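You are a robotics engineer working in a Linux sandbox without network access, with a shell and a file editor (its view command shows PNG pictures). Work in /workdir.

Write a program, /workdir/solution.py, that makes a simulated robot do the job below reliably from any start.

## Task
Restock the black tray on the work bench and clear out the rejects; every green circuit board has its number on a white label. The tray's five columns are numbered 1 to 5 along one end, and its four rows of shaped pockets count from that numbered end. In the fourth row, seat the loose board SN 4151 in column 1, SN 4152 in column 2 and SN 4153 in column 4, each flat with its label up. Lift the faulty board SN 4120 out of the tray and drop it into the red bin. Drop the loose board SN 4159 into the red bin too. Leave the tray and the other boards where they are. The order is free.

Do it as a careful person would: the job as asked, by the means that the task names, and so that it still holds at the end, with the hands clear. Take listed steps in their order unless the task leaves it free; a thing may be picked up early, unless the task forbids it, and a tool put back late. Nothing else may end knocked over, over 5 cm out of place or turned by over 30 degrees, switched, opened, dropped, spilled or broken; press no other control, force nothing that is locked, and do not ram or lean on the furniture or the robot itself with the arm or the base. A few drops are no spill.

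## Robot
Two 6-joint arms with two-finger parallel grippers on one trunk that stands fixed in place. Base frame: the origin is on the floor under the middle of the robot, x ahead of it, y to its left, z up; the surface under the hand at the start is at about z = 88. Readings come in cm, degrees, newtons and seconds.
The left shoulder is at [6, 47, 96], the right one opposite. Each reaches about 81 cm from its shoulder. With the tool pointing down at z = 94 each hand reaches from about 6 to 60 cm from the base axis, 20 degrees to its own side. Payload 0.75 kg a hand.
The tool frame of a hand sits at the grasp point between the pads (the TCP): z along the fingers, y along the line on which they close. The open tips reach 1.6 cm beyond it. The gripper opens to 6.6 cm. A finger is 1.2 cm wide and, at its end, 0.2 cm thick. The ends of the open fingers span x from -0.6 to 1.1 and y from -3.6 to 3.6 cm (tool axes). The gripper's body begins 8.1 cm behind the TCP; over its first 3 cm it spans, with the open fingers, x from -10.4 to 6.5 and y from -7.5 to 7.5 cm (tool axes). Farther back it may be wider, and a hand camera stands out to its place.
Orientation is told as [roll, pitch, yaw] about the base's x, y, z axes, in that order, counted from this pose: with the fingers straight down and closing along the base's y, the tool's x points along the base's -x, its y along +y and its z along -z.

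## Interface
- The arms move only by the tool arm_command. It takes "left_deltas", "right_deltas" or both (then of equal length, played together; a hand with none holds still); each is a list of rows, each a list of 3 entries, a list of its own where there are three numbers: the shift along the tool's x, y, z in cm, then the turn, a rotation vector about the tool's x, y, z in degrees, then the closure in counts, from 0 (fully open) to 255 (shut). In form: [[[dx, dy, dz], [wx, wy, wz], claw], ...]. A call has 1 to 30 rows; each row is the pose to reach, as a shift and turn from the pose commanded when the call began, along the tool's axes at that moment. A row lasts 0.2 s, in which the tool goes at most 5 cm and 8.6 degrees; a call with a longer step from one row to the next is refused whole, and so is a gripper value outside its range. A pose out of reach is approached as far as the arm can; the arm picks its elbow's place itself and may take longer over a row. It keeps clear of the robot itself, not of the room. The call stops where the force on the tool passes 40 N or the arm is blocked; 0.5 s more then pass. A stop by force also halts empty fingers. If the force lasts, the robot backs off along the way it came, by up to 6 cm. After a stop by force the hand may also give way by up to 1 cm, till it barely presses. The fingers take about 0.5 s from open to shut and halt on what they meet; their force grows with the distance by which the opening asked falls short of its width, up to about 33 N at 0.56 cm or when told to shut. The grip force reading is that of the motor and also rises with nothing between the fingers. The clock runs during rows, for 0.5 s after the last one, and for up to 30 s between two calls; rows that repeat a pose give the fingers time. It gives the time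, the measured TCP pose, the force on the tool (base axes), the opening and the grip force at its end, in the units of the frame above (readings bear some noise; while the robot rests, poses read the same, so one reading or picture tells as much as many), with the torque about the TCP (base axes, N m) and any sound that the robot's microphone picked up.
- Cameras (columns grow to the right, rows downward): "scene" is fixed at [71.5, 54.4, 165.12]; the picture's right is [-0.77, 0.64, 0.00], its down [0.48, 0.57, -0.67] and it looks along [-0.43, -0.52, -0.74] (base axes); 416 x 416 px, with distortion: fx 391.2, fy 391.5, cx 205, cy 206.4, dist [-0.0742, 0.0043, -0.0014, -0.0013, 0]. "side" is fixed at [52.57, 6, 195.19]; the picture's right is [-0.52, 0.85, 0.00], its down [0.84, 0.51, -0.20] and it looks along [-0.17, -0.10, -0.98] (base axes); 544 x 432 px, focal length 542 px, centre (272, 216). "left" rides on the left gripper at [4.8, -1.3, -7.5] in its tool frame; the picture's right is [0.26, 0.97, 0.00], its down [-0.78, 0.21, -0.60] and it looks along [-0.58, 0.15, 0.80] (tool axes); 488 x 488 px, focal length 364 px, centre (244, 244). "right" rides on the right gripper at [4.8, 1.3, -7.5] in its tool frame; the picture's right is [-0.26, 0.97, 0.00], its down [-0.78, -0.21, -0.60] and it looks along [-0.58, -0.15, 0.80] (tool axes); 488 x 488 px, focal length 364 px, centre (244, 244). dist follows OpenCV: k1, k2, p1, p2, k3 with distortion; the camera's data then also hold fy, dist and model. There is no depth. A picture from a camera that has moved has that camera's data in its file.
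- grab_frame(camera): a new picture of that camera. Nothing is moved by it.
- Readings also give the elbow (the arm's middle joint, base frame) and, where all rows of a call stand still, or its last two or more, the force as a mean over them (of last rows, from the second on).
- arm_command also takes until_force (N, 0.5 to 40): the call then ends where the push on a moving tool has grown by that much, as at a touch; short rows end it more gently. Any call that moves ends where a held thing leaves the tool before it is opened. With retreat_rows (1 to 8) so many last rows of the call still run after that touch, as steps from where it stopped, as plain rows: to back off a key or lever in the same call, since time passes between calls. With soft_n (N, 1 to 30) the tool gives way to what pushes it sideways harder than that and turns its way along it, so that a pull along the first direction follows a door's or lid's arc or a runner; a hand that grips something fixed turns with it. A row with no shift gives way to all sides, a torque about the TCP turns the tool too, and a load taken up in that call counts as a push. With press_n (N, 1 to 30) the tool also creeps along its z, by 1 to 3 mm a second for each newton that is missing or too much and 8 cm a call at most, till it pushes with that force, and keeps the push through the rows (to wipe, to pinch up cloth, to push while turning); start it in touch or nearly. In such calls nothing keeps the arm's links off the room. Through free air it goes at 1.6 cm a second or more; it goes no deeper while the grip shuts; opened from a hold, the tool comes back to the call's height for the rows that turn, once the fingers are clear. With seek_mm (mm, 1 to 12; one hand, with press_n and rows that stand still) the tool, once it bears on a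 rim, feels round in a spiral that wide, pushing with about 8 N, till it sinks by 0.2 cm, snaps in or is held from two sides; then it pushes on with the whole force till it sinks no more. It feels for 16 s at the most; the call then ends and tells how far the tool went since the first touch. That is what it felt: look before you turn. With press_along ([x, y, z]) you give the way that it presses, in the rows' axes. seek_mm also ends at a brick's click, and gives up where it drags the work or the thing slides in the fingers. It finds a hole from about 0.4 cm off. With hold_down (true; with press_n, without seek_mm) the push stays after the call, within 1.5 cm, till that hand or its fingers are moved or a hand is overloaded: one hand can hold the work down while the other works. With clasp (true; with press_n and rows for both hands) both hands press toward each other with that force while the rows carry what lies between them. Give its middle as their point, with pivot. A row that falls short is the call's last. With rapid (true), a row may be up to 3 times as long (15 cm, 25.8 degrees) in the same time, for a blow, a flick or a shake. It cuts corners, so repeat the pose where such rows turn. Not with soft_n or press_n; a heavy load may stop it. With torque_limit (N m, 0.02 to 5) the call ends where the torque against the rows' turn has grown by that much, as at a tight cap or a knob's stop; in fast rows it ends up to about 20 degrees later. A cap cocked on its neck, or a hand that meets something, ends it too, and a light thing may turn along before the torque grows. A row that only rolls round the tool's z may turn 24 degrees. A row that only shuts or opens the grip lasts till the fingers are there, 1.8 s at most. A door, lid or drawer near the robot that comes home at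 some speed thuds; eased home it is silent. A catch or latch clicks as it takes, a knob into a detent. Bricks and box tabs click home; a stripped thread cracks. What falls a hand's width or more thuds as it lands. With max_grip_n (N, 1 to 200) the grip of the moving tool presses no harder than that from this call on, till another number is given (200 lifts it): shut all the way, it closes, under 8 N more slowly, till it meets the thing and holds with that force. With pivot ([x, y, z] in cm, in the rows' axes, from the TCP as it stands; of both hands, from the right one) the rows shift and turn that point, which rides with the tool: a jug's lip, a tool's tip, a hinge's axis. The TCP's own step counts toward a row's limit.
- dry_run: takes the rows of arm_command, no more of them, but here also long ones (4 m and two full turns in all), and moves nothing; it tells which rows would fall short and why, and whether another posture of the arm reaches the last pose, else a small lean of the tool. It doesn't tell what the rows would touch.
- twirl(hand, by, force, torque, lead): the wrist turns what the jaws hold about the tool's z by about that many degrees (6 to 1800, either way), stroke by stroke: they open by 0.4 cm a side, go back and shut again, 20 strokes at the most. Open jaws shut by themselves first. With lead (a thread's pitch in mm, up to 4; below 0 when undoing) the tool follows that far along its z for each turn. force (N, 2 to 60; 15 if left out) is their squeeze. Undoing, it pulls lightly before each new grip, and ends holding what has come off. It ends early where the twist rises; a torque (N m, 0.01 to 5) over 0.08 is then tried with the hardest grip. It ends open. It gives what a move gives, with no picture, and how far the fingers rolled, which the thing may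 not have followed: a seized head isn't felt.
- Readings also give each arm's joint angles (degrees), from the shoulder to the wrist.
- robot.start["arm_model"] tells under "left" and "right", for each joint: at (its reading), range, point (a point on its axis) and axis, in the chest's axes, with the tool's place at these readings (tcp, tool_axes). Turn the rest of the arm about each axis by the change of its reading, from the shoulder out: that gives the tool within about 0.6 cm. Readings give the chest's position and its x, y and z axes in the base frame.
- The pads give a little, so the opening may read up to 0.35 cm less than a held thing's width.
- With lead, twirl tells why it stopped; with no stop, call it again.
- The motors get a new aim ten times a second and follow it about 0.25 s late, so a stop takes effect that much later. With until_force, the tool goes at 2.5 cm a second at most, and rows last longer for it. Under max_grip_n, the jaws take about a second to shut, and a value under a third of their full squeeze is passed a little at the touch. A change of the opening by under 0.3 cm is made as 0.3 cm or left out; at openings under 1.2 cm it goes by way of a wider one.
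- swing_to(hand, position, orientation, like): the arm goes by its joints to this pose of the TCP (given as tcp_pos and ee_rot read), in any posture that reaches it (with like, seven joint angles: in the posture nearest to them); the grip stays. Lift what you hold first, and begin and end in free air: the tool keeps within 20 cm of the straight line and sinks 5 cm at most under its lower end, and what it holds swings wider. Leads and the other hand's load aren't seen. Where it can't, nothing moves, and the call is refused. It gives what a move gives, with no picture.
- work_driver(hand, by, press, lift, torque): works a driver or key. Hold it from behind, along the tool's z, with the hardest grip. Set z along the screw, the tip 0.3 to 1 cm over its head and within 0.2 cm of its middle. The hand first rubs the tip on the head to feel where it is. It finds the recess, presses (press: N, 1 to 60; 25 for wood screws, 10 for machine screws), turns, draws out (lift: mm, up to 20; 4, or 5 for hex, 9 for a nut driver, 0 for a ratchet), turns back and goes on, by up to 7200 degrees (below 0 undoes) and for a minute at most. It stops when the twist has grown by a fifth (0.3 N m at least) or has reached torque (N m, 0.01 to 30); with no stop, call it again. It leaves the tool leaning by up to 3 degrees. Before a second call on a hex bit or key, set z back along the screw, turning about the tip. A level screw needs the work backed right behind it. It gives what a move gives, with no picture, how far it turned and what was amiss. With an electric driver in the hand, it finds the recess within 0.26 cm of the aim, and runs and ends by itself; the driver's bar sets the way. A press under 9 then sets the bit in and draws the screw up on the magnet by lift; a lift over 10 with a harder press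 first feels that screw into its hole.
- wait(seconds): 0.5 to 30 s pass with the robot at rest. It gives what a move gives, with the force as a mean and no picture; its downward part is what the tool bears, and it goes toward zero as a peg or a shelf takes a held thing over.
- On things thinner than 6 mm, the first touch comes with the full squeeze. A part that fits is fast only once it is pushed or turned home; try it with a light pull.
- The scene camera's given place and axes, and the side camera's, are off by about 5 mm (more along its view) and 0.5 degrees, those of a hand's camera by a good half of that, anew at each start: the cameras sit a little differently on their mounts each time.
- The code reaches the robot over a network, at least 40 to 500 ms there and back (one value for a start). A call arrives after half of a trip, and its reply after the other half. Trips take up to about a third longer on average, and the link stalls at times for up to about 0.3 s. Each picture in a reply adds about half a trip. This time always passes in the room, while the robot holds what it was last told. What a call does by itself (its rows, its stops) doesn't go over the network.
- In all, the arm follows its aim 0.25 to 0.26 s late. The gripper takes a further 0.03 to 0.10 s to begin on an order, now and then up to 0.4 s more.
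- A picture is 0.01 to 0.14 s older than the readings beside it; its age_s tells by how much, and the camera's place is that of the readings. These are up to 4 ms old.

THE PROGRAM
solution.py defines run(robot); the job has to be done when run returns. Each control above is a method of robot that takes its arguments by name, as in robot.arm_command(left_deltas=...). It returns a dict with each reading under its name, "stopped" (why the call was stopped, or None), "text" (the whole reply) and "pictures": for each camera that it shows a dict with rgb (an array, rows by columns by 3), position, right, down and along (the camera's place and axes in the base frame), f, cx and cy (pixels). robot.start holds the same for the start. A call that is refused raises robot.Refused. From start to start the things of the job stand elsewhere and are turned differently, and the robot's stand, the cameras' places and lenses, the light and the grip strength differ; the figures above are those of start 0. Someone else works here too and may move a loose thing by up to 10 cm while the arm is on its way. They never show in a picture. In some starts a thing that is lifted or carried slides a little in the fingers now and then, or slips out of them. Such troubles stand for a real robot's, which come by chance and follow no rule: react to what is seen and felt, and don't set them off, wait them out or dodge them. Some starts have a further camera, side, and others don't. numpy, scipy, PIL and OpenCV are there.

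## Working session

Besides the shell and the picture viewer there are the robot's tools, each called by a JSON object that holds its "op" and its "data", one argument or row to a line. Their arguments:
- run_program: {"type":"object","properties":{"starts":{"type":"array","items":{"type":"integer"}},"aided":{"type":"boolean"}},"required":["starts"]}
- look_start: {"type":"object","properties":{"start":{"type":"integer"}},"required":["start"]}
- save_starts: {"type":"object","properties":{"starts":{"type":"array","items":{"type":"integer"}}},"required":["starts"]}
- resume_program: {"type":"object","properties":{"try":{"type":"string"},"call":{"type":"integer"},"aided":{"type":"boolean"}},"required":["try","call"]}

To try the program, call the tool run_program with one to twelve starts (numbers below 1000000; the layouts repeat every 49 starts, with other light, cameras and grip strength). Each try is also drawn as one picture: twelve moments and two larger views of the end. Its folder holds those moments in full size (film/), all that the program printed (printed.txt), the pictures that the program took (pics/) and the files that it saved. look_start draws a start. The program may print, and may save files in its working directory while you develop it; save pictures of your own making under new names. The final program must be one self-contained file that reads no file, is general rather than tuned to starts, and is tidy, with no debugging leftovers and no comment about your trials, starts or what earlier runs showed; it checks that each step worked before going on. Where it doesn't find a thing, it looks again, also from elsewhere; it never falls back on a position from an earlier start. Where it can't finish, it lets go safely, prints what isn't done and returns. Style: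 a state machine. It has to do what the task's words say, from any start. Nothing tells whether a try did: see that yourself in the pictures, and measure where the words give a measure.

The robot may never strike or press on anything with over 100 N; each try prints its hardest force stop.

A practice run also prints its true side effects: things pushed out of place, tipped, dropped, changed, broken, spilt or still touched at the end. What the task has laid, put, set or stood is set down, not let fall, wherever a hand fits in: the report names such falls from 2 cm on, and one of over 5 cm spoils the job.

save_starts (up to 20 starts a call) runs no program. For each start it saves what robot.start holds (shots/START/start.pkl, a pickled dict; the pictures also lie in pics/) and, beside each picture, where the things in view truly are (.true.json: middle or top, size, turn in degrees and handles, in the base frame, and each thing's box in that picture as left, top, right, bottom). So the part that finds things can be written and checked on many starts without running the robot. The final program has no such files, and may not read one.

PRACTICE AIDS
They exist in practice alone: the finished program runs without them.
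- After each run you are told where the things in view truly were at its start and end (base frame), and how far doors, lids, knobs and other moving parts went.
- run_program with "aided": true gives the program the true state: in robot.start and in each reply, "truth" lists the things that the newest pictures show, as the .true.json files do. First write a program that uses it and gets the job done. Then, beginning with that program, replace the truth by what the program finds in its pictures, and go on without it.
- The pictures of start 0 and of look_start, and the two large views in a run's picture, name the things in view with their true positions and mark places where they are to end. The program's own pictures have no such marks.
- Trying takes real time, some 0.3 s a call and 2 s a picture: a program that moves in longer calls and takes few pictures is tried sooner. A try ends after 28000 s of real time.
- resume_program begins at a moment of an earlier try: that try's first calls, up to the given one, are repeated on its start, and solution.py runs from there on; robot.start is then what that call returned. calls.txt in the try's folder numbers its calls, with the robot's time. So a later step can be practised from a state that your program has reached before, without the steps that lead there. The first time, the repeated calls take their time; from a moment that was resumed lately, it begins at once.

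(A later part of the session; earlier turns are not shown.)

```bash
cd /workdir && cat src/45_bin.py src/47_tester.py src/50_arm.py
```

```text
# ---------------------------------------------------------------- the bin
# Bin frame: origin in the middle of its foot, x along its long side.

BIN_OUTER, BIN_INNER, BIN_HEIGHT = (8.0, 5.75), (7.4, 5.15), 6.0
BIN_BOX = box_corners(-BIN_OUTER[0], BIN_OUTER[0], -BIN_OUTER[1], BIN_OUTER[1], 0, BIN_HEIGHT)
BIN_STEPS = np.vstack([np.zeros(3), np.diag([1, 1, 8]), -np.diag([1, 1, 8])])      # in x, y and yaw


def red_on_level(view, grid, z):
    """What a picture shows of a level plane, apart from what boards hide, and which of that is red."""
    r, g, b = cv2.split(blur(view.rgb, 1))
    red = r - np.maximum(g, b) > 0.2 * (r + 30)
    boards = cv2.dilate(cv2.morphologyEx(view.green, cv2.MORPH_CLOSE, square(25)), square(7))
    T = inv(view.camera) @ flat(0, 0, z, 0)
    ahead = T[2, 0] * grid.x + T[2, 1] * grid.y + T[2, 3] > 3
    return [view.rectify(view.clear * mask, T, grid, cv2.INTER_NEAREST) * ahead for mask in (red | (boards == 0), red)]


def red_patch(views, z):
    """The middle of the largest red patch in these pictures, if it is large enough to be part of the bin."""
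    x, y = views[-1].camera[:2, 3]
    grid = Grid(x - 45, x + 45, y - 45, y + 45, 2)
    red = np.max([red_on_level(view, grid, z)[1] for view in views], axis=0)
    _, labels = cv2.connectedComponents(cv2.dilate(red, square(7)))
    patch = (labels == np.bincount(labels[red > 0], minlength=1).argmax()) & (red > 0)
    return (grid.x[patch].mean(), grid.y[patch].mean()) if patch.sum() > 30 * grid.per_cm ** 2 else None


class BinEvidence:
    """What some pictures show of red things round a place, in the plane of the bin's rim."""

    def __init__(self, views, bench, middle):
        self.bench = bench
        self.grid = Grid(middle[0] - 17, middle[0] + 17, middle[1] - 17, middle[1] + 17, 4)
        self.layers = [(view.camera[:3, 3], *red_on_level(view, self.grid, bench + BIN_HEIGHT)) for view in views]
        self.red_area = sum(red.sum() for _, _, red in self.layers) / self.grid.per_cm ** 2

    def mismatch(self, place):
        """The area that is red outside the outline of a bin at this x, y and yaw, or not red just inside it."""
        P = apply(flat(place[0], place[1], self.bench, place[2]), BIN_BOX)
        count = 0
        for eye, seen, red in self.layers:
            outline = np.zeros_like(red)
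            fill_hull(outline, self.grid.pixels(eye + (P - eye) * (eye[2] - P[:, 2].max()) / (eye[2] - P[:, 2:])), 1)
            border = outline - cv2.erode(outline, square(13))
            count += cv2.countNonZero(red & (1 - outline) | border & (seen - red))
        return count / self.grid.per_cm ** 2

    def climb(self, place):
        for size in (1, 0.5, 0.25, 0.12):
            for _ in range(10):
                step = min(size * BIN_STEPS, key=lambda step: self.mismatch(place + step))
                place = place + step
                if not step.any():
                    break
        return place


def find_bin(views, bench):
    """The pose (base frame) of the red bin and whether the pictures leave no doubt about it; None without a bin."""
    middle = red_patch(views, bench + BIN_HEIGHT)
    if middle is None:
        return None
    evidence = BinEvidence(views, bench, middle)
    places = [evidence.climb(np.array([*middle, yaw])) for yaw in range(0, 180, 30)]
    best = min(places, key=evidence.mismatch)
    rivals = [best + step for step in BIN_STEPS[1:]]
    rivals += [p for p in places if level_distance(p, best) > 1.2 or abs(wrap(2 * (p[2] - best[2]))) > 20]
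    least = evidence.mismatch(best)
    return flat(best[0], best[1], bench, best[2]), least < 0.12 * evidence.red_area and min(map(evidence.mismatch, rivals)) > least + 4


def bin_is_at(view, T):
    """Whether a picture shows the bin at this pose (base frame)."""
    evidence = BinEvidence([view], T[2, 3], T[:2, 3])
    return evidence.red_area > 3 and evidence.mismatch((*T[:2, 3], yaw_of(T))) < 4 + 0.15 * evidence.red_area
# ---------------------------------------------------------------- the tester, which is only in the way

TESTER_SIZE, TESTER_HEIGHT, CONTROLS_HEIGHT = 25.0, 7.5, 9.7


def find_tester(view, bench):
    """Boxes (base frame) round the tester and its controls, from its teal front; None if that isn't in view."""
    r, g, b = cv2.split(np.log(blur(view.rgb, 1) + 10))
    teal = (r - g < np.median(r - g) - 0.1) & (np.abs(b - g - np.median(b - g) - 0.07) < 0.05)
    count, labels = cv2.connectedComponents(cv2.morphologyEx(view.clear * teal, cv2.MORPH_OPEN, square(5)))
    if count < 2:
        return None
    pixels = np.argwhere(labels == np.bincount(labels[labels > 0]).argmax())[:, ::-1]
    front = np.percentile(view.on_level(pixels, bench)[:, 0], 1)
    right, left = np.percentile(view.on_level(pixels, bench + TESTER_HEIGHT)[:, 1], (0.2, 99.8))
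    if front < view.camera[0, 3] + 4 or not 14 < left - right < TESTER_SIZE + 2:
        return None
    sides = min(right, left - TESTER_SIZE), max(left, right + TESTER_SIZE)
    return [(front + back, front + TESTER_SIZE, *sides, 0, bench + top) for back, top in ((0, TESTER_HEIGHT), (2.2, CONTROLS_HEIGHT))]
# ---------------------------------------------------------------- an arm

JOINTS = [0, 1, 3, 4, 5, 6]
SLACK = np.array([0.2, 0.9, 0.3, 0.2, 0.2, 0.2])           # how far friction makes a joint trail its command
JITTER = np.array([0.12, 0.25, 0.2, 0.15, 0.15, 0.15])     # how unevenly it follows a small step
ERROR_WEIGHTS = np.array([1, 1, 0.7, 2.5, 2.5, 4.5])       # per cm of shift and per radian of turn
REACH, FULL_REACH = 58.0, 58.9                             # from the shoulder to the wrist: as planned, and at most
CRUISE = BENCH + 9.5                                       # nothing that travels is lower than this
ROW_SHIFT, ROW_TURN = 2.2, 5.0


class Arm:
    """Moves one arm. Joint angles are as read; poses are true ones, with the joints' offsets allowed for."""

    def __init__(self, robot, name):
        self.robot, self.name, self.side = robot, name, 1 if name == 'left' else -1
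        start, model = robot.start, robot.start['arm_model'][name]
        chest = pose(rotation_of(start['chest axes']), start['chest position'])
        axes = np.array(model['axis'])[JOINTS] @ chest[:3, :3].T
        self.axes = axes / np.linalg.norm(axes, axis=1, keepdims=True)
        self.points = apply(chest, np.array(model['point'])[JOINTS])
        self.zero = np.array(model['at'])[JOINTS]
        self.zero_pose = chest @ pose(rotation_of(model['tool_axes']), model['tcp'])
        self.limits = np.array(model['range'])[JOINTS] + (4, -4)
        self.shoulder = self.points[1]
        self.offsets, self.slack = np.zeros(6), np.zeros(6)
        self.strain = np.zeros(6)       # how much more than by their slack the joints have stayed behind
        self.mount = MOUNTS[name]
        self.claw = claw_for(start[name + '_opening'])
        self.load = self.way = None     # the held board's pose in the tool frame, and the way in which it is held
        self.cruise = CRUISE
        self.read(start)
        self.free_opening = self.opening

    def read(self, reply):
        """Takes in a reply; the finely read TCP makes up for the rounding of the joint angles."""
        joints = np.array(reply[self.name + '_joint angles'])[JOINTS]
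        T, J = self.chain(joints)
        self.joints = joints + J[:3].T @ np.linalg.solve(J[:3] @ J[:3].T + 0.02 * np.eye(3),
                                                         reply[self.name + '_tcp_pos'] - T[:3, 3])
        self.opening = reply[self.name + '_opening']

    # -- kinematics

    def chain(self, angles):
        """The tool's pose, and its shift and turn (radians) for a degree of each joint."""
        T, axes, points = np.eye(4), np.zeros((6, 3)), np.zeros((6, 3))
        for k, (axis, point) in enumerate(zip(self.axes, self.points)):
            axes[k], points[k] = T[:3, :3] @ axis, apply(T, point)
            R = turn(axis * (angles[k] - self.zero[k]))
            T = T @ pose(R, point - R @ point)
        T = T @ self.zero_pose
        return T, np.radians(np.c_[np.cross(axes, T[:3, 3] - points), axes].T)

    def tool_at(self, joints):
        return self.chain(joints + self.offsets)[0]

    @property
    def tool(self):
        return self.tool_at(self.joints)

    @property
    def touching(self):
        """Whether something pushes the empty fingers sideways."""
        return self.load is None and abs(self.opening - self.free_opening) > 0.07

    def solve(self, goal, joints=None):
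        """Joint angles for a pose, nearest to the given ones if any; None where the joints can't get there."""
        fresh = joints is None
        if fresh:
            now, wanted = (apply(T, WRIST) - self.shoulder for T in (self.zero_pose, goal))
            swing = wrap(math.degrees(math.atan2(wanted[1], wanted[0]) - math.atan2(now[1], now[0])))
            joints = np.array([self.zero[0] + swing * self.axes[0, 2], 15, 70, 0, 95, 0])
            T, J = self.chain(joints)
            joints[5] = yaw_of(inv(T) @ goal) * np.sign(J[3:, 5] @ T[:3, 2])
        for _ in range(30):
            T, J = self.chain(joints + self.offsets)
            error = np.r_[goal[:3, 3] - T[:3, 3], np.radians(turn_vector(goal[:3, :3] @ T[:3, :3].T))]
            step = np.linalg.lstsq(J, error, rcond=1e-6)[0]
            joints = joints + step / max(1, np.abs(step).max() / 15)
            if np.abs(step).max() < 0.02:
                joints = wrap(joints) if fresh else joints
                margin = 0 if fresh else 3.5
                return joints if np.all((joints > self.limits[:, 0] - margin) & (joints < self.limits[:, 1] + margin)) else None
        return None

    def solve_about(self, goal):
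        """Like solve, but with a small turn about the fingers or less lean where a joint is at its end."""
        for share, yaw in itertools.product((0, 0.3, 0.6, 1), (0, 5, -5, 10, -10)):
            joints = self.solve(self.aloft(pose(turn(share * righting(goal)) @ goal[:3, :3], goal[:3, 3]) @ flat(0, 0, 0, yaw)))
            if joints is not None:
                return joints
        return None

    def stretch(self, T):
        return np.linalg.norm(apply(T, WRIST) - self.shoulder)

    def within_reach(self, T, reach=REACH):
        """The pose, leant about the TCP as far as needed to bring the wrist within reach."""
        for _ in range(25):
            excess = self.stretch(T) - reach
            if excess < 0.01:
                break
            axis = np.cross(T[:3, 2], apply(T, WRIST) - self.shoulder)
            T = pose(turn(axis / np.linalg.norm(axis) * min(2.8 * excess, 5)) @ T[:3, :3], T[:3, 3])
        return T

    def aloft(self, T):
        """The pose, raised until the hand and its load are above everything on the bench."""
        points = hand_points(self.opening)
        if self.load is not None:
            points = np.vstack([points, apply(self.load, BOARD_BOX)])
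        for _ in range(3):
            T = self.within_reach(T)
            T = raised(T, max(0, self.cruise - apply(T, points)[:, 2].min()))
        return self.within_reach(T)

    # -- motion

    def command(self, rows, **options):
        try:
            reply = self.robot.arm_command(**{self.name + '_deltas': rows}, **options)
        except self.robot.Refused as refusal:
            raise Setback(f'the {self.name} arm refused a move: {refusal}')
        self.read(reply)
        if reply['stopped']:
            self.slack = np.zeros(6)
            raise Setback(f'the {self.name} arm was stopped: {reply["stopped"]}')
        if self.load is not None and self.opening < EMPTY:
            raise Setback('the board has slipped out of the fingers')

    def play(self, path):
        """One call through these joint angles, each joint commanded ahead by its slack."""
        origin = inv(self.chain(self.joints + self.slack)[0])
        poses, slack = [np.eye(4)], self.slack
        for before, joints in zip([self.joints, *path], path):
            slack = np.clip(slack + 15 * (joints - before), -SLACK, SLACK)
            last, T = poses[-1], origin @ self.chain(joints + slack)[0]
            count = math.ceil(max(np.divide(gap(last, T), (4.5, 8))) + 1e-9)
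            poses += [between(last, T, (k + 1) / count) for k in range(count)]
        self.command([[T[:3, 3].tolist(), turn_vector(T).tolist(), self.claw] for T in poses[1:] + poses[-1:] * 2])
        behind = path[-1] + slack - self.joints
        self.slack = np.clip(behind, -SLACK, SLACK)
        self.strain = self.strain + behind - self.slack
        if gap(self.tool, self.tool_at(path[-1]))[0] > 2.5:
            raise Setback(f'the {self.name} arm fell short')

    def follow(self, path, pace=1.0):
        """Goes through these joint angles, easing in and out."""
        if any(joints is None for joints in path):
            raise Setback(f'the way is out of the {self.name} arm\'s reach')
        path = np.array([self.joints, *path])
        poses = [self.tool_at(joints) for joints in path]
        lengths = np.cumsum([0] + [max(np.divide(gap(A, B), (ROW_SHIFT, ROW_TURN))) / pace + 1e-6
                                   for A, B in zip(poses, poses[1:])])
        if lengths[-1] < 0.1:
            return
        parts = math.ceil(lengths[-1] / 15)
        for part in range(parts):
            u = np.linspace(0, 1, math.ceil(1.5 * lengths[-1] / parts) + 2)[1:]
            at = (part + u * u * (3 - 2 * u)) * lengths[-1] / parts
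            self.play(np.array([np.interp(at, lengths, column) for column in path.T]).T)

    def trace(self, poses, pace):
        """Goes through these poses, which are close to each other."""
        path = [self.joints]
        for T in poses:
            if path[-1] is not None:
                path.append(self.solve(self.within_reach(T, FULL_REACH), path[-1]))
        self.follow(path[1:], pace)

    def move(self, goal, pace=1.0):
        """Goes straight to a pose."""
        count = math.ceil(max(np.divide(gap(self.tool, goal), (1.5, 4))) + 1e-9)
        self.trace([between(self.tool, goal, (k + 1) / count) for k in range(count)], pace)

    def rise(self):
        self.move(self.aloft(self.tool), 0.6)

    def travel(self, goal):
        """Goes straight up, across above everything on the bench, and to the pose above `goal`."""
        last = self.solve_about(goal)
        if last is None:
            raise Setback(f'the place is out of the {self.name} arm\'s reach')
        self.rise()
        middle = np.zeros(3) if self.load is None else self.load[:3, 3]
        start, end, path = apply(self.tool, middle), apply(self.tool_at(last), middle), []
        for share in np.linspace(0, 1, 21)[1:]:
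            joints = self.joints + share * (last - self.joints)
            R = self.tool_at(joints)[:3, :3]
            path.append(self.solve(self.aloft(pose(R, start + share * (end - start) - R @ middle)), joints))
        self.follow(path)

    def wipe(self, shift):
        """Presses the fingertips down lightly and draws them along; the shift is in the base frame."""
        axes = self.chain(self.joints)[0][:3, :3].T
        rows = [[(share * axes @ shift).tolist(), [0, 0, 0], self.claw] for share in np.linspace(-0.2, 1.1, 30).clip(0, 1)]
        self.command(rows, press_n=2, press_along=(axes @ (0, 0, -1)).tolist())

    def miss(self, goal, focus):
        """The weighted error from the goal at the point `focus` of the tool, and how each joint changes it."""
        T, J = self.chain(self.joints + self.offsets)
        J[:3] += np.cross(J[3:].T, T[:3, :3] @ focus).T
        error = np.r_[apply(goal, focus) - apply(T, focus), np.radians(turn_vector(goal[:3, :3] @ T[:3, :3].T))]
        return error * ERROR_WEIGHTS, J * ERROR_WEIGHTS[:, None]

    def nudge(self, goal, focus):
        """One small step toward the goal, with only those joints whose move gains more than its jitter costs."""
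        error, J = self.miss(goal, focus)
        best, least = None, error @ error
        for chosen in map(np.array, itertools.product((False, True), repeat=6)):
            if chosen.any():
                step = np.zeros(6)
                step[chosen] = np.linalg.lstsq(J[:, chosen], error, rcond=None)[0]
                noise = chosen * (JITTER + 0.15 * np.abs(np.sign(step) * SLACK - self.slack))
                cost = np.sum((error - J @ step) ** 2) + np.sum((J * noise) ** 2)
                if cost < least and np.abs(step).max() < 6:
                    best, least = step, cost
        if best is not None:
            rows = math.ceil(np.linalg.norm(error) / 0.25)
            self.play([self.joints + best * (k + 1) / rows for k in range(rows)])
        return best is not None

    def settle(self, goal, focus, tolerance):
        """Goes straight to a pose nearby and corrects what friction leaves."""
        goal, self.strain = self.within_reach(goal, FULL_REACH), np.zeros(6)
        if np.linalg.norm(self.miss(goal, focus)[0]) > 1.3 or gap(self.tool, goal)[1] > 2.5:
            self.move(goal, 0.5)
        for _ in range(6):
            if np.linalg.norm(self.miss(goal, focus)[0]) < tolerance or self.touching or not self.nudge(goal, focus):
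                break
            if gap(self.tool, self.tool_at(self.joints + self.strain))[0] > 1.2:
                raise Setback(f'something is in the {self.name} hand\'s way')

    def set_opening(self, width):
        claw = claw_for(width)
        if claw != self.claw:
            self.claw = claw
            self.command([[[0, 0, 0], [0, 0, 0], claw]] * 4)
        self.free_opening = self.opening
```

```bash
cd /workdir && cat src/60_scene.py src/65_grip.py
```

```text
# ---------------------------------------------------------------- what is known about the bench

class Fix(namedtuple('Fix', 'arm joints seen covariance', defaults=[None])):
    """A pose as a hand's camera saw it. In the base frame it follows the arm's latest calibration."""

    @property
    def camera(self):
        return self.arm.tool_at(self.joints) @ self.arm.mount

    @property
    def pose(self):
        return self.camera @ self.seen


class Board:
    def __init__(self):
        self.fix, self.evidence = None, np.zeros((4, 10))
        self.visits, self.missing = 0, False

    @property
    def pose(self):
        return self.fix.pose

    @property
    def place(self):
        return self.pose[:3, 3]

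    @property
    def number(self):
        return number_from(self.evidence)

    def note(self, arm, view, T):
        self.fix, self.missing = Fix(arm, arm.joints, T), False
        self.evidence += read_label(view, T)


class Scene:
    """Takes the pictures and keeps track of the tray, the bin and the boards."""

    def __init__(self, robot, arms):
        self.robot, self.arms, self.finder = robot, arms, BoardFinder()
        self.bench, self.boards = BENCH, []
        self.bin, self.bin_sure = None, False
        self.tester = []
        self.tray_fix = None
        self.tray_seen = False                              # in the latest picture
        self.tray_fixes = []                                # what the calibration rests on
        self.open_views = {arm: [] for arm in arms}         # kept until the camera's place on the hand is known

    @property
    def tray(self):
        return self.tray_fix.pose

    def look(self, arm):
        """A new picture of this hand's camera. It updates the held board and the tray."""
        view = View(self.robot.grab_frame(camera=arm.name)['pictures'][arm.name])
        if arm in self.open_views and arm.opening > FULL_OPENING - 0.08:
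            self.open_views[arm] = self.open_views[arm][-9:] + [view]
            mount = fit_mount(self.open_views[arm], arm.mount)
            if mount is not None:
                arm.mount = mount
                del self.open_views[arm]
                self.calibrate()
        view.camera = arm.tool @ arm.mount
        hide_fingers(view, arm.mount, arm.opening)
        if arm.load is not None:
            self.follow_load(arm, view)
        self.tray_seen = self.tray_fix is not None and self.follow_tray(arm, view)
        return view

    def follow_load(self, arm, view):
        """Measures the held board, also where it has swung in the fingers, and marks what it hides.

        One that is held by its edges may show too little of itself; there the opening has to tell that it is held."""
        def held(sighting):
            return sighting if sighting and np.linalg.norm(apply(arm.mount @ sighting.pose @ inv(arm.load), PIVOT) - PIVOT) < 1.5 else None
        sighting = held(self.finder.refine(view, inv(arm.mount) @ arm.load))
        for swing in sorted(range(-160, 181, 20), key=abs):
            if sighting is None or sighting.match < (0.8 if swing == 0 else 0):
                sighting = held(self.finder.measure(view, inv(arm.mount) @ swung(arm.load, swing))) or sighting
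        if sighting:
            arm.load = arm.mount @ sighting.pose
        elif not upturned(arm.way.frame):
            raise Setback('the board is not in the fingers as it should be')
        outline = np.vstack([np.c_[BOARD_OUTLINE, np.full(6, z)] for z in (0, -BOARD_THICKNESS)])
        hidden = np.zeros_like(view.clear)
        for points in [outline[[0, 1, 4, 5, 6, 7, 10, 11]], outline[[1, 2, 3, 4, 7, 8, 9, 10]]] + [box_corners(*part) for part in TALL_PARTS]:
            fill_hull(hidden, view.pixels(apply(inv(arm.mount) @ arm.load, points)), 1)
        view.clear[cv2.dilate(hidden, square(9)) > 0] = 0

    def follow_tray(self, arm, view):
        """Refines the tray's pose from the pocket rims in view; tells whether that worked."""
        T = inv(view.camera) @ self.tray
        eye = inv(T)[:3, 3]
        shift, angle = gap(self.tray_fix.camera, view.camera) if self.tray_fix.arm is arm else (100, 100)
        doubt = min(0.01 + 0.008 * shift + 0.003 * angle, 0.6)
        covariance = self.tray_fix.covariance + spread(eye * (1, 1, 0), doubt, 1.5 * doubt)
        for reaches, extra in (((4, 3), 0), ((9, 5, 3), 0.2), ((18, 10, 5, 3), 0.6)):
            if extra or doubt < 0.06:
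                fitted, looked, found, posterior = fit_pockets(view, T, POCKETS, reaches, covariance + spread(eye * (1, 1, 0), extra, extra))
                if looked.sum() < 12:
                    break
                if found.sum() > max(0.65 * looked.sum(), 10 + 100 * extra):
                    self.tray_fix = Fix(arm, arm.joints, fitted, posterior)
                    return True
        return False

    def search(self, view):
        return self.finder.search(view, self.bench + np.array([BOARD_THICKNESS, INSERT_HEIGHT - 0.5, INSERT_HEIGHT + TRAY_RIM]))

    def search_tray(self, arm, view, sightings):
        """Finds the tray afresh."""
        T = find_tray(view, sightings, self.tray_fix and inv(view.camera) @ self.tray)
        if T is not None:
            self.tray_fix = Fix(arm, arm.joints, T, spread(inv(T)[:3, 3] * (1, 1, 0), 0.3, 0.5))
            self.tray_seen = self.follow_tray(arm, view)

    def spot_bin(self, views):
        """Updates the bin; tells whether these pictures show it beyond doubt."""
        self.bin, self.bin_sure = find_bin(views, self.bench) or (self.bin, False)
        return self.bin_sure

    def scan(self, arm, view):
        """Takes in all that a picture shows."""
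        sightings = self.search(view)
        if not self.tray_seen:
            self.search_tray(arm, view, sightings)
        if not self.bin_sure:
            self.spot_bin([view])
        self.tester = min(filter(None, (self.tester, find_tester(view, self.bench))), default=[],
                          key=lambda boxes: boxes[0][3] - boxes[0][2])
        for sighting in sightings:
            if np.linalg.norm(sighting.pose[:3, 3]) < 48:
                T = view.camera @ sighting.pose
                board = next((b for b in self.boards if np.all(np.less(gap(b.pose, T), (3, 25)))), None)
                if board is None:
                    board = Board()
                    self.boards.append(board)
                board.note(arm, view, sighting.pose)

    def watch(self, arm, view, board):
        """Measures a board where it is expected; tells whether it is there."""
        expected = inv(view.camera) @ board.pose
        sightings = [self.finder.refine(view, expected)]
        if sightings[0] is None or sightings[0].match < 0.8:
            sightings.append(self.finder.measure(view, expected))
        best = max(filter(None, sightings), key=lambda s: s.match, default=None)
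        if best is None or best.match < 0.65 or gap(best.pose, expected)[0] > 3:
            return False
        board.note(arm, view, best.pose)
        return True

    def calibrate(self):
        """Finds the joints' offsets that make all sightings of the tray agree on one pose, on a level bench."""
        def residuals(x):
            self.arms[0].offsets, self.arms[1].offsets, self.bench = x[:6], x[6:12], BENCH + x[12]
            tray = anchor @ twist(x[13:])
            errors = [x[:12] / 2.5, [x[12] / 0.4, (tray[2, 3] - self.bench - INSERT_HEIGHT) / 0.15], tray[2, :2] / 0.006]
            for fix in self.tray_fixes:
                T, point = fix.pose, inv(fix.seen)[:3, 3] * (1, 1, 0)
                errors += [(apply(T, point) - apply(tray, point)) / 0.15, turn_vector(inv(tray) @ T) / 0.25]
            return np.concatenate(errors)
        if self.tray_fixes:
            anchor = self.tray_fixes[-1].pose
            start = np.r_[self.arms[0].offsets, self.arms[1].offsets, self.bench - BENCH, np.zeros(6)]
            return residuals(least_squares(residuals, start, loss='soft_l1', f_scale=2, x_scale='jac', max_nfev=20, ftol=1e-4).x)

    # -- where things are

    def pocket_of(self, board):
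        """The pocket in which this board seems to lie, or None."""
        return next((p for p in POCKETS if np.all(np.less(gap(self.tray @ seat(*p), board.pose), (1.5, 15)))), None)

    def seated(self, board, pocket):
        """Whether the board lies flat on the supports of this pocket."""
        corners = apply(inv(self.tray @ seat(*pocket)) @ board.pose, BOARD_CORNERS)
        return np.abs(corners[:, :2] - BOARD_OUTLINE).max() < 0.8 and np.abs(corners[:, 2]).max() < 0.45

    def in_bin(self, board):
        if self.bin is None:
            return False
        return np.all(np.abs(apply(inv(self.bin), board.place)) < (*BIN_INNER, BIN_HEIGHT - 0.5))

    def covered(self, board):
        """Whether another board lies on this one."""
        return any(level_distance(other.place, board.place) < 7 and other.place[2] > board.place[2] + 0.4
                   for other in self.boards if not other.missing)

    def clearance(self, T, board=None):
        """How far this board, at the pose T, is from the walls and from other loose boards; 5 cm at most."""
        others = [b for b in self.boards if not (b is board or b.missing or self.pocket_of(b) or self.in_bin(b))]
        return min([5, self.wall_room(apply(T, BOARD_EDGES[0]))] + [level_distance(b.place, T[:3, 3]) - 7 for b in others])

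    def wall_room(self, points):
        """The least distance of these points from the walls of the tray and of the bin, and from the tester."""
        rooms = [wall_distance(apply(inv(self.tray), points), TRAY_OUTER, TRAY_INNER, TRAY_RIM)]
        if self.bin is not None:
            rooms.append(wall_distance(apply(inv(self.bin), points), BIN_OUTER, BIN_INNER, BIN_HEIGHT))
        return min(rooms + [box_distance(points, *box).min() for box in self.tester])
# ---------------------------------------------------------------- grips

# A way to hold a board. Its frame, given in the board's, has the fingertips in its origin, the hand on its z and the
# fingers on its y. The cost tells how much worse than the best way it is.
Way = namedtuple('Way', 'frame width cost')
Grip = namedtuple('Grip', 'cost arm way tool opening')


def both_ways(point, roll, yaw, width, costs):
    return [Way(pose(turn((roll, 0, 0)) @ turn((0, 0, yaw + 180 * k)), point), width, cost) for k, cost in enumerate(costs)]


WAYS = [*both_ways((-3.415, -0.92, 0.45), 0, -90, 1.71, (0, 7)),       # across the connector
        *both_ways((-3.415, -0.92, 0.45), 0, 0, 3.57, (9, 10)),        # along the connector
        *both_ways((2.6, -1.8, 0.4), 0, -90, 2.58, (30, 37)),          # by the two capacitors
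        *both_ways((-2.9, -0.95, 0.4), 180, 0, 3.9, (0, 0)),           # from the back: by the edges at the narrow end,
        *both_ways((2.7, 0, 0.4), 180, 0, 5.8, (3, 3)),                # at the wide end,
        *both_ways((1.6, 2.25, 0.4), 180, 90, 6.0, (10, 10))]          # and along the wide part
RELEASE_GAP = 0.22
# A grip's shape: lean, tip, the two fingers' gaps and their rise. What is best, how much a change counts, and the limits.
SHAPE, SHAPE_SCALE = np.array([0, 0, 0.6, 0.6, 0]), np.array([18, 7, 0.25, 0.25, 0.1])
SHAPE_LIMITS = [(-42, 35), (-15, 15), (0.15, 0.7), (0.15, 0.7), (-0.1, 0.35)]
# Room from the walls and from what lies beneath, the height of the gripper's body, and reach to spare.
ROOM_WANTED, ROOM_NEEDED = np.array([1.0, 0.0, 8.0, 0.3]), np.array([-0.2, -0.2, 4.8, -0.6])
ROOM_SCALE = np.array([0.25, 0.06, 1.5, 0.25])


def cheapest(options):
    """Of pairs of a cost and a choice, the choice that costs least; None if there are none."""
    return min(options, key=lambda option: option[0], default=(0, None))[1]


def grip_pose(way, shape, skew=0):
    """The tool's pose in the frame of a board that it takes in this way, and the opening for that.

    The fingers lean along their faces and stay so in the grip; the skew and half the tip vanish as they close."""
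    lean, tip, *gaps, rise = shape
    R = downward(lean, 0) @ turn((tip, 0, 0)) @ turn((0, 0, skew))
    across = box_corners(-0.7, 0.7, -way.width / 2, way.width / 2, 0, 0.75) @ R[:, 1]
    low, high = across.min() - gaps[0], across.max() + gaps[1]
    return way.frame @ pose(R, R @ ((0, (low + high) / 2, 0) - TIP) + (0, 0, rise)), high - low


def backed(T, distance):
    """A board's pose, shifted along the normal of its upper side."""
    return T @ flat(0, 0, -distance if upturned(T) else distance, 0)


def room(scene, arm, tool, opening):
    points = apply(tool, hand_points(opening))
    heights = points[:, 2] - scene.bench
    return np.array([scene.wall_room(points), min(insert_distance(apply(inv(scene.tray), points)), 4 * heights.min() + 1),
                     heights[:len(BODY)].min(), REACH - arm.stretch(raised(tool, 2.5))])


def shape_grip(scene, arm, way, board, target):
    """The best grip of this way on a board at this pose that also suits its pose at the target (if any); or None."""
    def poses(shape, skew=0):
        tool, opening = grip_pose(way, shape, skew)
        needed = [(board @ tool, opening)]
        if slope_of(board) > 8:
            needed.append((backed(board, 2.8) @ tool, opening))
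        if target is not None:
            held = grip_pose(way, (shape[0], 0.45 * shape[1], 0, 0, shape[4]))[0]
            needed.append((raised(target, 1.2) @ held, way.width + 2 * RELEASE_GAP))
        return needed

    def cost(shape):
        tool, opening = grip_pose(way, shape)
        tips = apply(inv(way.frame) @ tool, [finger_points(opening, side, FINGER_CORNERS[:4]) for side in (-1, 1)])[..., 2]
        excess = np.r_[(0.21 - shape[2:4]) / 0.03, (-0.3 - tips.min()) / 0.05, (tips.mean(axis=1).max() - 0.3) / 0.05,
                       (opening - FULL_OPENING) / 0.03,
                       np.ravel([(ROOM_WANTED - room(scene, arm, *needed)) / ROOM_SCALE for needed in poses(shape)])]
        faults = np.r_[(shape - SHAPE) / SHAPE_SCALE, np.maximum(excess, 0)]
        return way.cost + faults @ faults
    shape = SHAPE
    for size in (1, -0.5):
        simplex = shape - size * np.vstack([np.zeros(5), np.diag(SHAPE_SCALE * (1, -1, 1, 1, -1))])
        shape = minimize(cost, shape, method='Nelder-Mead', bounds=SHAPE_LIMITS,
                         options={'initial_simplex': simplex, 'xatol': 0.5, 'fatol': 0.03, 'maxfev': 200}).x
    for skew in (0, 6, -6, 12, -12):        # helps where the last joint is at its end
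        if all(width < FULL_OPENING + 0.05 and np.all(room(scene, arm, T, width) > ROOM_NEEDED) and arm.solve(T) is not None
               for T, width in poses(shape, skew)):
            return Grip(cost(shape) + (skew / 7) ** 2, arm, way, *grip_pose(way, shape, skew))
    return None


def plan_grip(scene, arms, board, target, failures):
    """The best grip of any of these arms, or None. Ways that have failed count as worse."""
    best = None
    for way, arm in itertools.product(WAYS, arms):
        penalty = sum(12 * (failed.width == way.width) + 6 * (failed is way) for failed in failures)
        possible = all(upturned(way.frame) == upturned(T) and arm.stretch(T @ grip_pose(way, SHAPE)[0]) < REACH + 14
                       for T in (board, target) if T is not None)
        if possible and (best is None or way.cost + penalty < best.cost):
            grip = shape_grip(scene, arm, way, board, target)
            if grip and (best is None or grip.cost + penalty < best.cost):
                best = grip._replace(cost=grip.cost + penalty)
    return best


def plan_drag(scene, arm, board):
    """The tool's pose that touches a board on the bench, and the shifts that draw it clear of the walls; or None."""
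    if board.place[2] > scene.bench + 3.5 or scene.in_bin(board) or scene.pocket_of(board):
        return None
    spot, cramped = apply(board.pose, (0.1, -0.9, 0)), scene.clearance(board.pose, board)
    aheads = (0, 4, 8, 12) + (-3,) * bool(apply(inv(scene.tray), spot)[0] > 10 - TRAY_OUTER[0])
    options = []
    for yaw, ahead, across in itertools.product((0, -90, 90, -45, 45), aheads, (0, -3, 3)):
        tool = arm.within_reach(pose(downward(0, yaw), spot - downward(0, yaw) @ TIP))
        stops = [pose(None, (x, 0, 0)) for x in np.linspace(0, ahead, 4)] + [pose(None, (ahead, across, 0))]
        free = [scene.clearance(stop @ board.pose, board) for stop in stops]
        rooms = np.min([room(scene, arm, stop @ tool, 0) for stop in stops], axis=0)
        if min(free) > cramped - 0.4 and free[-1] > cramped + 1 and np.all(rooms > ROOM_NEEDED) and arm.solve(tool) is not None:
            shifts = [shift for shift in ((ahead, 0, 0), (0, across, 0)) if any(shift)]
            options.append((0.15 * abs(ahead) - free[-1] - min(rooms[0], 1), (tool, shifts)))
    return cheapest(options)


# ---------------------------------------------------------------- where a held board goes

def holding(arm, load, place):
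    """The tool's pose that holds a board over this level pose, with that side up which faces the hand.

    The board is as level as the arm allows, and nothing is lower than the place."""
    tool = place @ pose(turn((0 if upturned(load) else 180, 0, 0))) @ inv(load)
    R = turn(righting(tool) * max(0, 1 - 28 / (np.linalg.norm(righting(tool)) + 1e-6))) @ tool[:3, :3]
    tool = arm.within_reach(pose(R, place[:3, 3] - R @ load[:3, 3]))
    return raised(tool, place[2, 3] - apply(tool, np.vstack([apply(load, BOARD_BOX), hand_points(4)]))[:, 2].min())


def place_in_bin(scene, arm, load, opening):
    """The tool's pose that holds a board low in the middle of the bin, with room for this opening; or None."""
    points = apply(inv(load), hand_points(opening)[len(BODY):])
    points = np.vstack([BOARD_BOX, points[np.abs(points[:, 2]) < 3.5]])
    middle = (points.min(axis=0) + points.max(axis=0)) / 2 * (1, 1 if upturned(load) else -1, 0)
    options = []
    for yaw, height in itertools.product((0, 180, 12, -12, 168, 192), (2.4, 3.4, 4.4, 5.4)):
        tool = holding(arm, load, scene.bin @ flat(0, 0, height, yaw) @ pose(None, -middle))
        joints, slope = arm.solve(tool), slope_of(tool @ load)
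        if joints is not None and slope < 35:
            lacking = max(0.7 - scene.wall_room(apply(tool, hand_points(opening))), 0)
            options.append((abs(joints[5] - arm.joints[5]) + 8 * slope + 200 * bool(yaw % 180) + 100 * height + 1000 * lacking, tool))
    return cheapest(options)


def place_aside(scene, arm, spots):
    """The tool's pose that lays its board on one of these spots of the bench, as far from other things as can be; or None."""
    options = []
    for spot, yaw in itertools.product(spots, range(-150, 181, 30)):
        tool = holding(arm, arm.load, flat(*spot, scene.bench + 0.1, yaw))
        free = scene.clearance(tool @ arm.load)
        if free > 0.3 and np.all(room(scene, arm, tool, FULL_OPENING)[:3] > (0.5, 0, 4.8)) and arm.solve(tool) is not None:
            options.append((abs(yaw) / 150 + slope_of(tool @ arm.load) / 10 - free, tool))
    return cheapest(options)


def turning_path(scene, arm):
    """Poses of the tool that turn a board label up between the fingers, and its pose in the tool after that; or None.

    The board hangs by its edges. Its far end catches inside the tray's wall, and the hand goes over the wall and down."""
    far = max(apply(inv(arm.way.frame), BOARD_CORNERS)[:, 0], key=abs)
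    x, _, z = (arm.load @ arm.way.frame)[:3, 0] * np.sign(far)
    hang = wrap(math.degrees(math.atan2(z, -np.sign(far) * x)) - 90) + 90
    lean = max(40 - hang, 0)
    wall = scene.tray @ flat(-14, arm.side * TRAY_INNER[1], TRAY_RIM, arm.side * 90)
    path = []
    for share in np.linspace(0, 1, 25):
        angle = (1 - share) * (hang + lean) + share * 178
        caught = np.interp(angle, (40, 90, 180), (1.5, 2.2, 1.5))
        along = turn((0, angle, 0)) @ (-1, 0, 0)
        pivot = abs(far) * along - caught * (along if angle > 90 else np.array([0, 0, 1]))
        R = turn((0, (1 - share) * lean, 0)) @ downward(0, 180 * (far < 0))
        path.append(wall @ pose(R, pivot - R @ PIVOT))
    path.insert(0, pose(None, -wall[:3, 0]) @ path[0])
    if lean > 50 or any(arm.solve(T) is None for T in path[::5]):
        return None
    return path, swung(arm.load, np.sign(far) * (178 - hang))
```

```bash
cd /workdir && sed -n 1,300p src/70_job.py
```

```text
# ---------------------------------------------------------------- views

# Rays of a hand's camera that pass the fingers, and that also pass a held board.
ABOVE_FINGERS, BESIDE_LOAD = (0, -0.38, 1), (-0.3, -0.45, 1)
# Poses that show the fingers against the bench: x, y on the arm's own side, pitch, and yaw toward that side.
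BACKDROPS = [(32, 42, 0, 0), (30, 44, 20, 35), (25, 48, 20, 0), (34, 36, 20, -35), (36, 52, 10, 60), (24, 36, 10, -20)]
# Views of the tray that calibrate an arm: x and height in the tray's frame, pitch and yaw.
TRAY_VIEWS = [(-18, 14, 28, 0), (-18, 12, 15, -45), (-19, 10, 0, -90), (-14, 16, 22, -80), (-22, 20, 12, 15),
              (-20, 16, 20, -25), (-16, 13, 10, -65), (-22, 12, 10, 0)]
# Places from which the bench is searched, in the tray's frame, on each arm's side.
LOOKOUTS = [(-16, 30), (-16, 43), (-4, 34), (-28, 34), (-20, 9), (-4, 9), (-4, 50), (-28, 52), (-36, 10)]
# Views round the place where a board was last: shift in x and y, and yaw.
TRAIL = [(0, 0, -90), (0, 0, 0), (0, 0, 70), (0, 9, -90), (0, -9, -90), (9, 0, 0), (-9, 0, 0)]


def viewpoint(arm, point, z, yaw, slant):
    """A pose of the tool whose camera, at the height z, sees the point well; or as near to that as can be."""
    ray = ABOVE_FINGERS if arm.load is None else BESIDE_LOAD
    for pitch in (20, 10, 0):
        R = downward(pitch - slant, yaw)
        for _ in range(4):
            sight = R @ arm.mount[:3, :3] @ ray
            position = point + sight * (z - point[2]) / min(sight[2], -0.5) - R @ arm.mount[:3, 3]
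            out = (position - arm.shoulder) * (1, 1, 0)
            position += out * (np.clip(np.linalg.norm(out), 22, 62) / np.linalg.norm(out) - 1)
            T = arm.aloft(pose(R, position))
            R = T[:3, :3]
        if arm.solve(T) is not None:
            break
    return T


# ---------------------------------------------------------------- the job

MAX_TRIES, MAX_VISITS, MAX_MISHAPS, MAX_SETBACKS = 10, 3, 3, 30
NEARBY, STEEP = 14.0, 25.0


class Order:
    def __init__(self, number, from_tray, destination):
        self.number, self.from_tray, self.destination = number, from_tray, destination
        self.done = self.reviewed = False
        self.board = self.home = self.lost_at = None
        self.tries, self.tried_at = 0, np.eye(4)
        self.failures = []          # the ways in which the board could not be taken at that pose

    def __str__(self):
        if self.destination == BIN:
            return f'SN {self.number} into the bin'
        return f'SN {self.number} into row {self.destination[0]}, column {self.destination[1]}'


class Job:
    """The state machine: each state is a method that returns the next one."""

    def __init__(self, robot):
        self.arms = [Arm(robot, 'left'), Arm(robot, 'right')]
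        self.scene = Scene(robot, self.arms)
        self.orders = [Order(*order) for order in ORDERS]
        self.arm = self.order = self.board = self.grip = None
        self.direct = False                     # whether the grip suits the board's destination
        self.taken_from, self.spots = None, []  # where the held board lay, and where boards have lain on the bench
        self.back_in_bin = False                # whether a board is known to lie in the bin with its label down
        self.preview = None                     # the tray as it was seen from above the pocket
        self.lookouts = []                      # views still to be taken of the whole bench,
        self.trail, self.trail_at = [], None    # and round the place where a board was lost
        self.setbacks, self.mishaps, self.calibrated = 0, 0, False

    def run(self):
        state = self.make_room
        while state:
            try:
                state = state()
            except Setback as setback:
                print(f'Setback in {state.__name__}: {setback}')
                self.setbacks += 1
                state = self.recover if self.setbacks < MAX_SETBACKS + 5 else None
        undone = [str(order) for order in self.orders if not order.done]
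        print('Not done: ' + '; '.join(undone) if undone else 'The job is done.')

    # -- helpers

    def park(self, arm):
        arm.travel(pose(downward(0, 0), (32, arm.side * 42, BENCH + 23)))

    def use(self, arm):
        """Makes this arm the working one; the other gets out of its way. Both keep above all known boards."""
        tops = [apply(board.pose, BOARD_BOX)[:, 2].max() for board in self.scene.boards if not board.missing]
        for each in self.arms:
            each.cruise = max([CRUISE - 2] + tops) + 2
        if self.arm not in (None, arm):
            self.park(self.arm)
        self.arm = arm
        return arm

    def nearest_arm(self, point):
        return min(self.arms, key=lambda arm: np.linalg.norm(arm.shoulder - point))

    def look_from(self, arm, T):
        self.use(arm).travel(T)
        return self.scene.look(arm)

    def look_at(self, arm, point, z, yaw, slant=0):
        """A picture of this point from the height z, with the fingers out of the way if they are empty."""
        self.use(arm).rise()
        if arm.load is None:
            arm.set_opening(FULL_OPENING)
        return self.look_from(arm, viewpoint(arm, point, z, yaw, slant))

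    def survey(self, point, yaw, height=33):
        """Looks down at this point from high up, with the nearer arm, and takes in all that is there."""
        arm = self.nearest_arm(point)
        self.scene.scan(arm, self.look_at(arm, point, self.scene.bench + height, yaw))

    def measure_bin(self, arm, yaw=0):
        """Looks at the bin from more and more sides until its pose is certain."""
        scene, views = self.scene, []
        for offset, height in ((0, 32), (-90, 32), (70, 32), (-45, 37)):
            views.append(self.look_at(arm, scene.bin[:3, 3] + (0, 0, BIN_HEIGHT), scene.bench + height, yaw + offset))
            if scene.spot_bin(views):
                return True
        return False

    def start_trail(self, point):
        self.trail_at = np.array([point[0], point[1], self.scene.bench + 3])
        self.trail = list(TRAIL)

    def lose(self, point):
        """The board has got to somewhere near this point; what lay round there has to be seen anew."""
        scene, self.arm.load = self.scene, None
        scene.boards = [board for board in scene.boards if level_distance(board.place, point) > NEARBY]
        self.order.lost_at = point
        self.start_trail(point)

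    def open_orders(self):
        return [order for order in self.orders if not order.done and order.tries < MAX_TRIES]

    def seat_of(self, order):
        return None if order.destination == BIN else self.scene.tray @ seat(*order.destination)

    # -- states: getting ready

    def make_room(self):
        for arm in self.arms:
            arm.set_opening(FULL_OPENING)
            self.park(arm)
        return self.check_cameras

    def check_cameras(self):
        """Finds each camera's place on its hand."""
        for arm in self.arms:
            for x, y, pitch, yaw in BACKDROPS:
                if arm in self.scene.open_views:
                    arm.travel(pose(downward(pitch, arm.side * yaw), (x, arm.side * y, BENCH + 23)))
                    self.scene.look(arm)
        return self.locate_tray

    def locate_tray(self):
        for x, y, yaw in itertools.product((32, 42), (10, -10, 25, -25), (0, -40)):
            arm = self.arms[y < 0]
            view = self.look_from(arm, pose(downward(10, yaw), (x, y, BENCH + 27)))
            self.scene.search_tray(arm, view, self.scene.search(view))
            if self.scene.tray_seen:
                return self.calibrate
        print('The tray was not found.')
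        return self.finish

    def calibrate(self):
        """Shows the tray to each arm in several postures, then looks over both sides of the bench."""
        scene = self.scene
        for arm in sorted(self.arms, key=lambda arm: arm is not self.arm):
            for x, height, pitch, yaw in TRAY_VIEWS:
                T = pose(downward(pitch, yaw), apply(scene.tray, (x, 3 + 9 * arm.side, height)))
                if sum(fix.arm is arm for fix in scene.tray_fixes) < 5 and arm.solve_about(T) is not None:
                    view = self.look_from(arm, T)
                    if not scene.tray_seen:
                        scene.search_tray(arm, view, scene.search(view))
                    if scene.tray_seen:
                        scene.tray_fixes.append(scene.tray_fix)
                        scene.calibrate()
            if sum(fix.arm is arm for fix in scene.tray_fixes) < 3 and self.setbacks < 3:
                raise Setback(f'the {arm.name} camera saw too little of the tray')
        self.calibrated = True
        self.lookouts = [(apply(scene.tray, (x, side * y, 0)), yaw)
                         for yaw in (0, -50) for x, y in LOOKOUTS for side in (1, -1)]
        side = self.arm.side
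        for y in (33 * side, -33 * side, -11 * side):
            self.survey(apply(scene.tray, (-14, y, 0)), 0)
        return self.choose

    # -- states: finding the next board

    def urgency(self, board, orders):
        """How soon this board deserves a close look (least first); None if it doesn't."""
        scene, place = self.scene, board.place
        if board.visits >= MAX_VISITS or board.number not in [None] + [order.number for order in orders]:
            return None
        pocket = scene.pocket_of(board)
        if self.back_in_bin and upturned(board.pose) and scene.in_bin(board):
            return None
        if self.trail:
            away = level_distance(place, self.trail_at)
            skip = board.missing or board.visits or away > NEARBY or pocket and self.trail == TRAIL[1:]
            return None if skip else away + NEARBY * scene.covered(board)
        if board.number is None and not any(o.lost_at is not None and level_distance(o.lost_at, place) < NEARBY for o in orders):
            if scene.in_bin(board) or pocket and not any(order.from_tray or pocket == order.destination for order in orders):
                return None
        arm = self.nearest_arm(place)
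        # Loose boards nearer to the tray go first, so that none is carried over another.
        rank = 100 + level_distance(place, arm.shoulder) if pocket else abs(apply(inv(scene.tray), place)[1])
        return rank + 60 * (arm is not self.arm) + 150 * (board.missing or scene.covered(board))

    def choose(self):
        scene, orders = self.scene, self.open_orders()
        if not orders:
            return self.review
        if not scene.bin_sure and self.lookouts and not self.trail:
            return self.search
        ranked = [(urgency, board) for board in scene.boards if (urgency := self.urgency(board, orders)) is not None]
        if ranked and self.trail != TRAIL:
            self.board = cheapest(ranked)
            return self.inspect
        return self.seek if self.trail else self.search if self.lookouts else self.review

    def seek(self):
        """Looks round the place where a board was lost."""
        x, y, yaw = self.trail.pop(0)
        self.survey(self.trail_at + (x, y, 0), yaw, 28)
        return self.choose

    def search(self):
        """Looks over another part of the bench, or again at a bin that was seen only in part."""
        scene = self.scene
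        if scene.bin is not None and not scene.bin_sure:
            if self.measure_bin(self.nearest_arm(scene.bin[:3, 3])):
                return self.choose
            scene.bin = None
        self.survey(*self.lookouts.pop(0))
        return self.choose

    def inspect(self):
        """Reads the board's label from above, or from the side that a leaning board faces."""
        scene, board = self.scene, self.board
        arm = self.use(self.nearest_arm(board.place))
        yaw, slant = yaw_of(board.pose) - 90, 0
        if slope_of(board.pose) > STEEP:
            x, y, _ = board.place - backed(board.pose, 1)[:3, 3]
            yaw, slant = math.degrees(math.atan2(y, x)), min(slope_of(board.pose), 45)
        board.visits += 1
        view = self.look_at(arm, board.place, arm.cruise + 10.3, yaw + (0, 30, -30)[board.visits - 1], slant)
        if scene.watch(arm, view, board):
            return self.peer if board.number is None and tilt_of(board.pose) < STEEP else self.assign
        board.missing = True
        scene.scan(arm, view)
        for order in self.orders:
            if order.board is board:
                order.lost_at = board.place
        if board.missing and board.visits == 1 and not self.trail:
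            self.start_trail(board.place)
        return self.choose

    def peer(self):
        """Reads a label from close by, with the fingers nearly shut and beside it."""
        scene, arm, board = self.scene, self.arm, self.board
        for yaw in sorted(range(-180, 180, 30), key=abs):
            R = downward(0, yaw_of(board.pose) + 180 + yaw)
            T = arm.within_reach(pose(R, apply(board.pose, LABEL) + (0, 0, 3.5) - R @ (TIP + (2.8, 0, 0))))
            if np.all(room(scene, arm, T, 1.5)[:3] > (1.5, 1.5, 8)) and arm.solve(T) is not None:
                arm.set_opening(1.5)
                if scene.watch(arm, self.look_from(arm, T), board):
                    arm.move(T, 0.6)
                    scene.watch(arm, scene.look(arm), board)
                    arm.rise()
                break
        return self.assign

    def assign(self):
        """Takes up the order that this board belongs to. One that has tipped over and hides its label is a lost one."""
        scene, board, orders = self.scene, self.board, self.open_orders()
        lost = [order for order in orders if order.lost_at is not None]
        if board.number is None and tilt_of(board.pose) > STEEP:
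            lost.sort(key=lambda order: (level_distance(order.lost_at, board.place) > 2 * NEARBY, order.destination == BIN))
            order = next(iter(lost), None)
        else:
            order = next((order for order in (self.trail and lost or orders) if order.number == board.number), None)
        if order is None:
            return self.choose
        self.order = order
        order.board, order.from_tray, board.visits, self.trail = board, False, 0, []
        if board.number is not None:
            order.lost_at = None
        scene.boards = [other for other in scene.boards if other.number != order.number and other is not board] + [board]
        order.done = scene.in_bin(board) if order.destination == BIN else scene.seated(board, order.destination)
        self.back_in_bin |= order.done and upturned(board.pose)
        return self.choose if order.done else self.prepare

    # -- states: picking

    def prepare(self):
        """Looks at the board's destination while the hand is still empty, and chooses the arm and the grip."""
```

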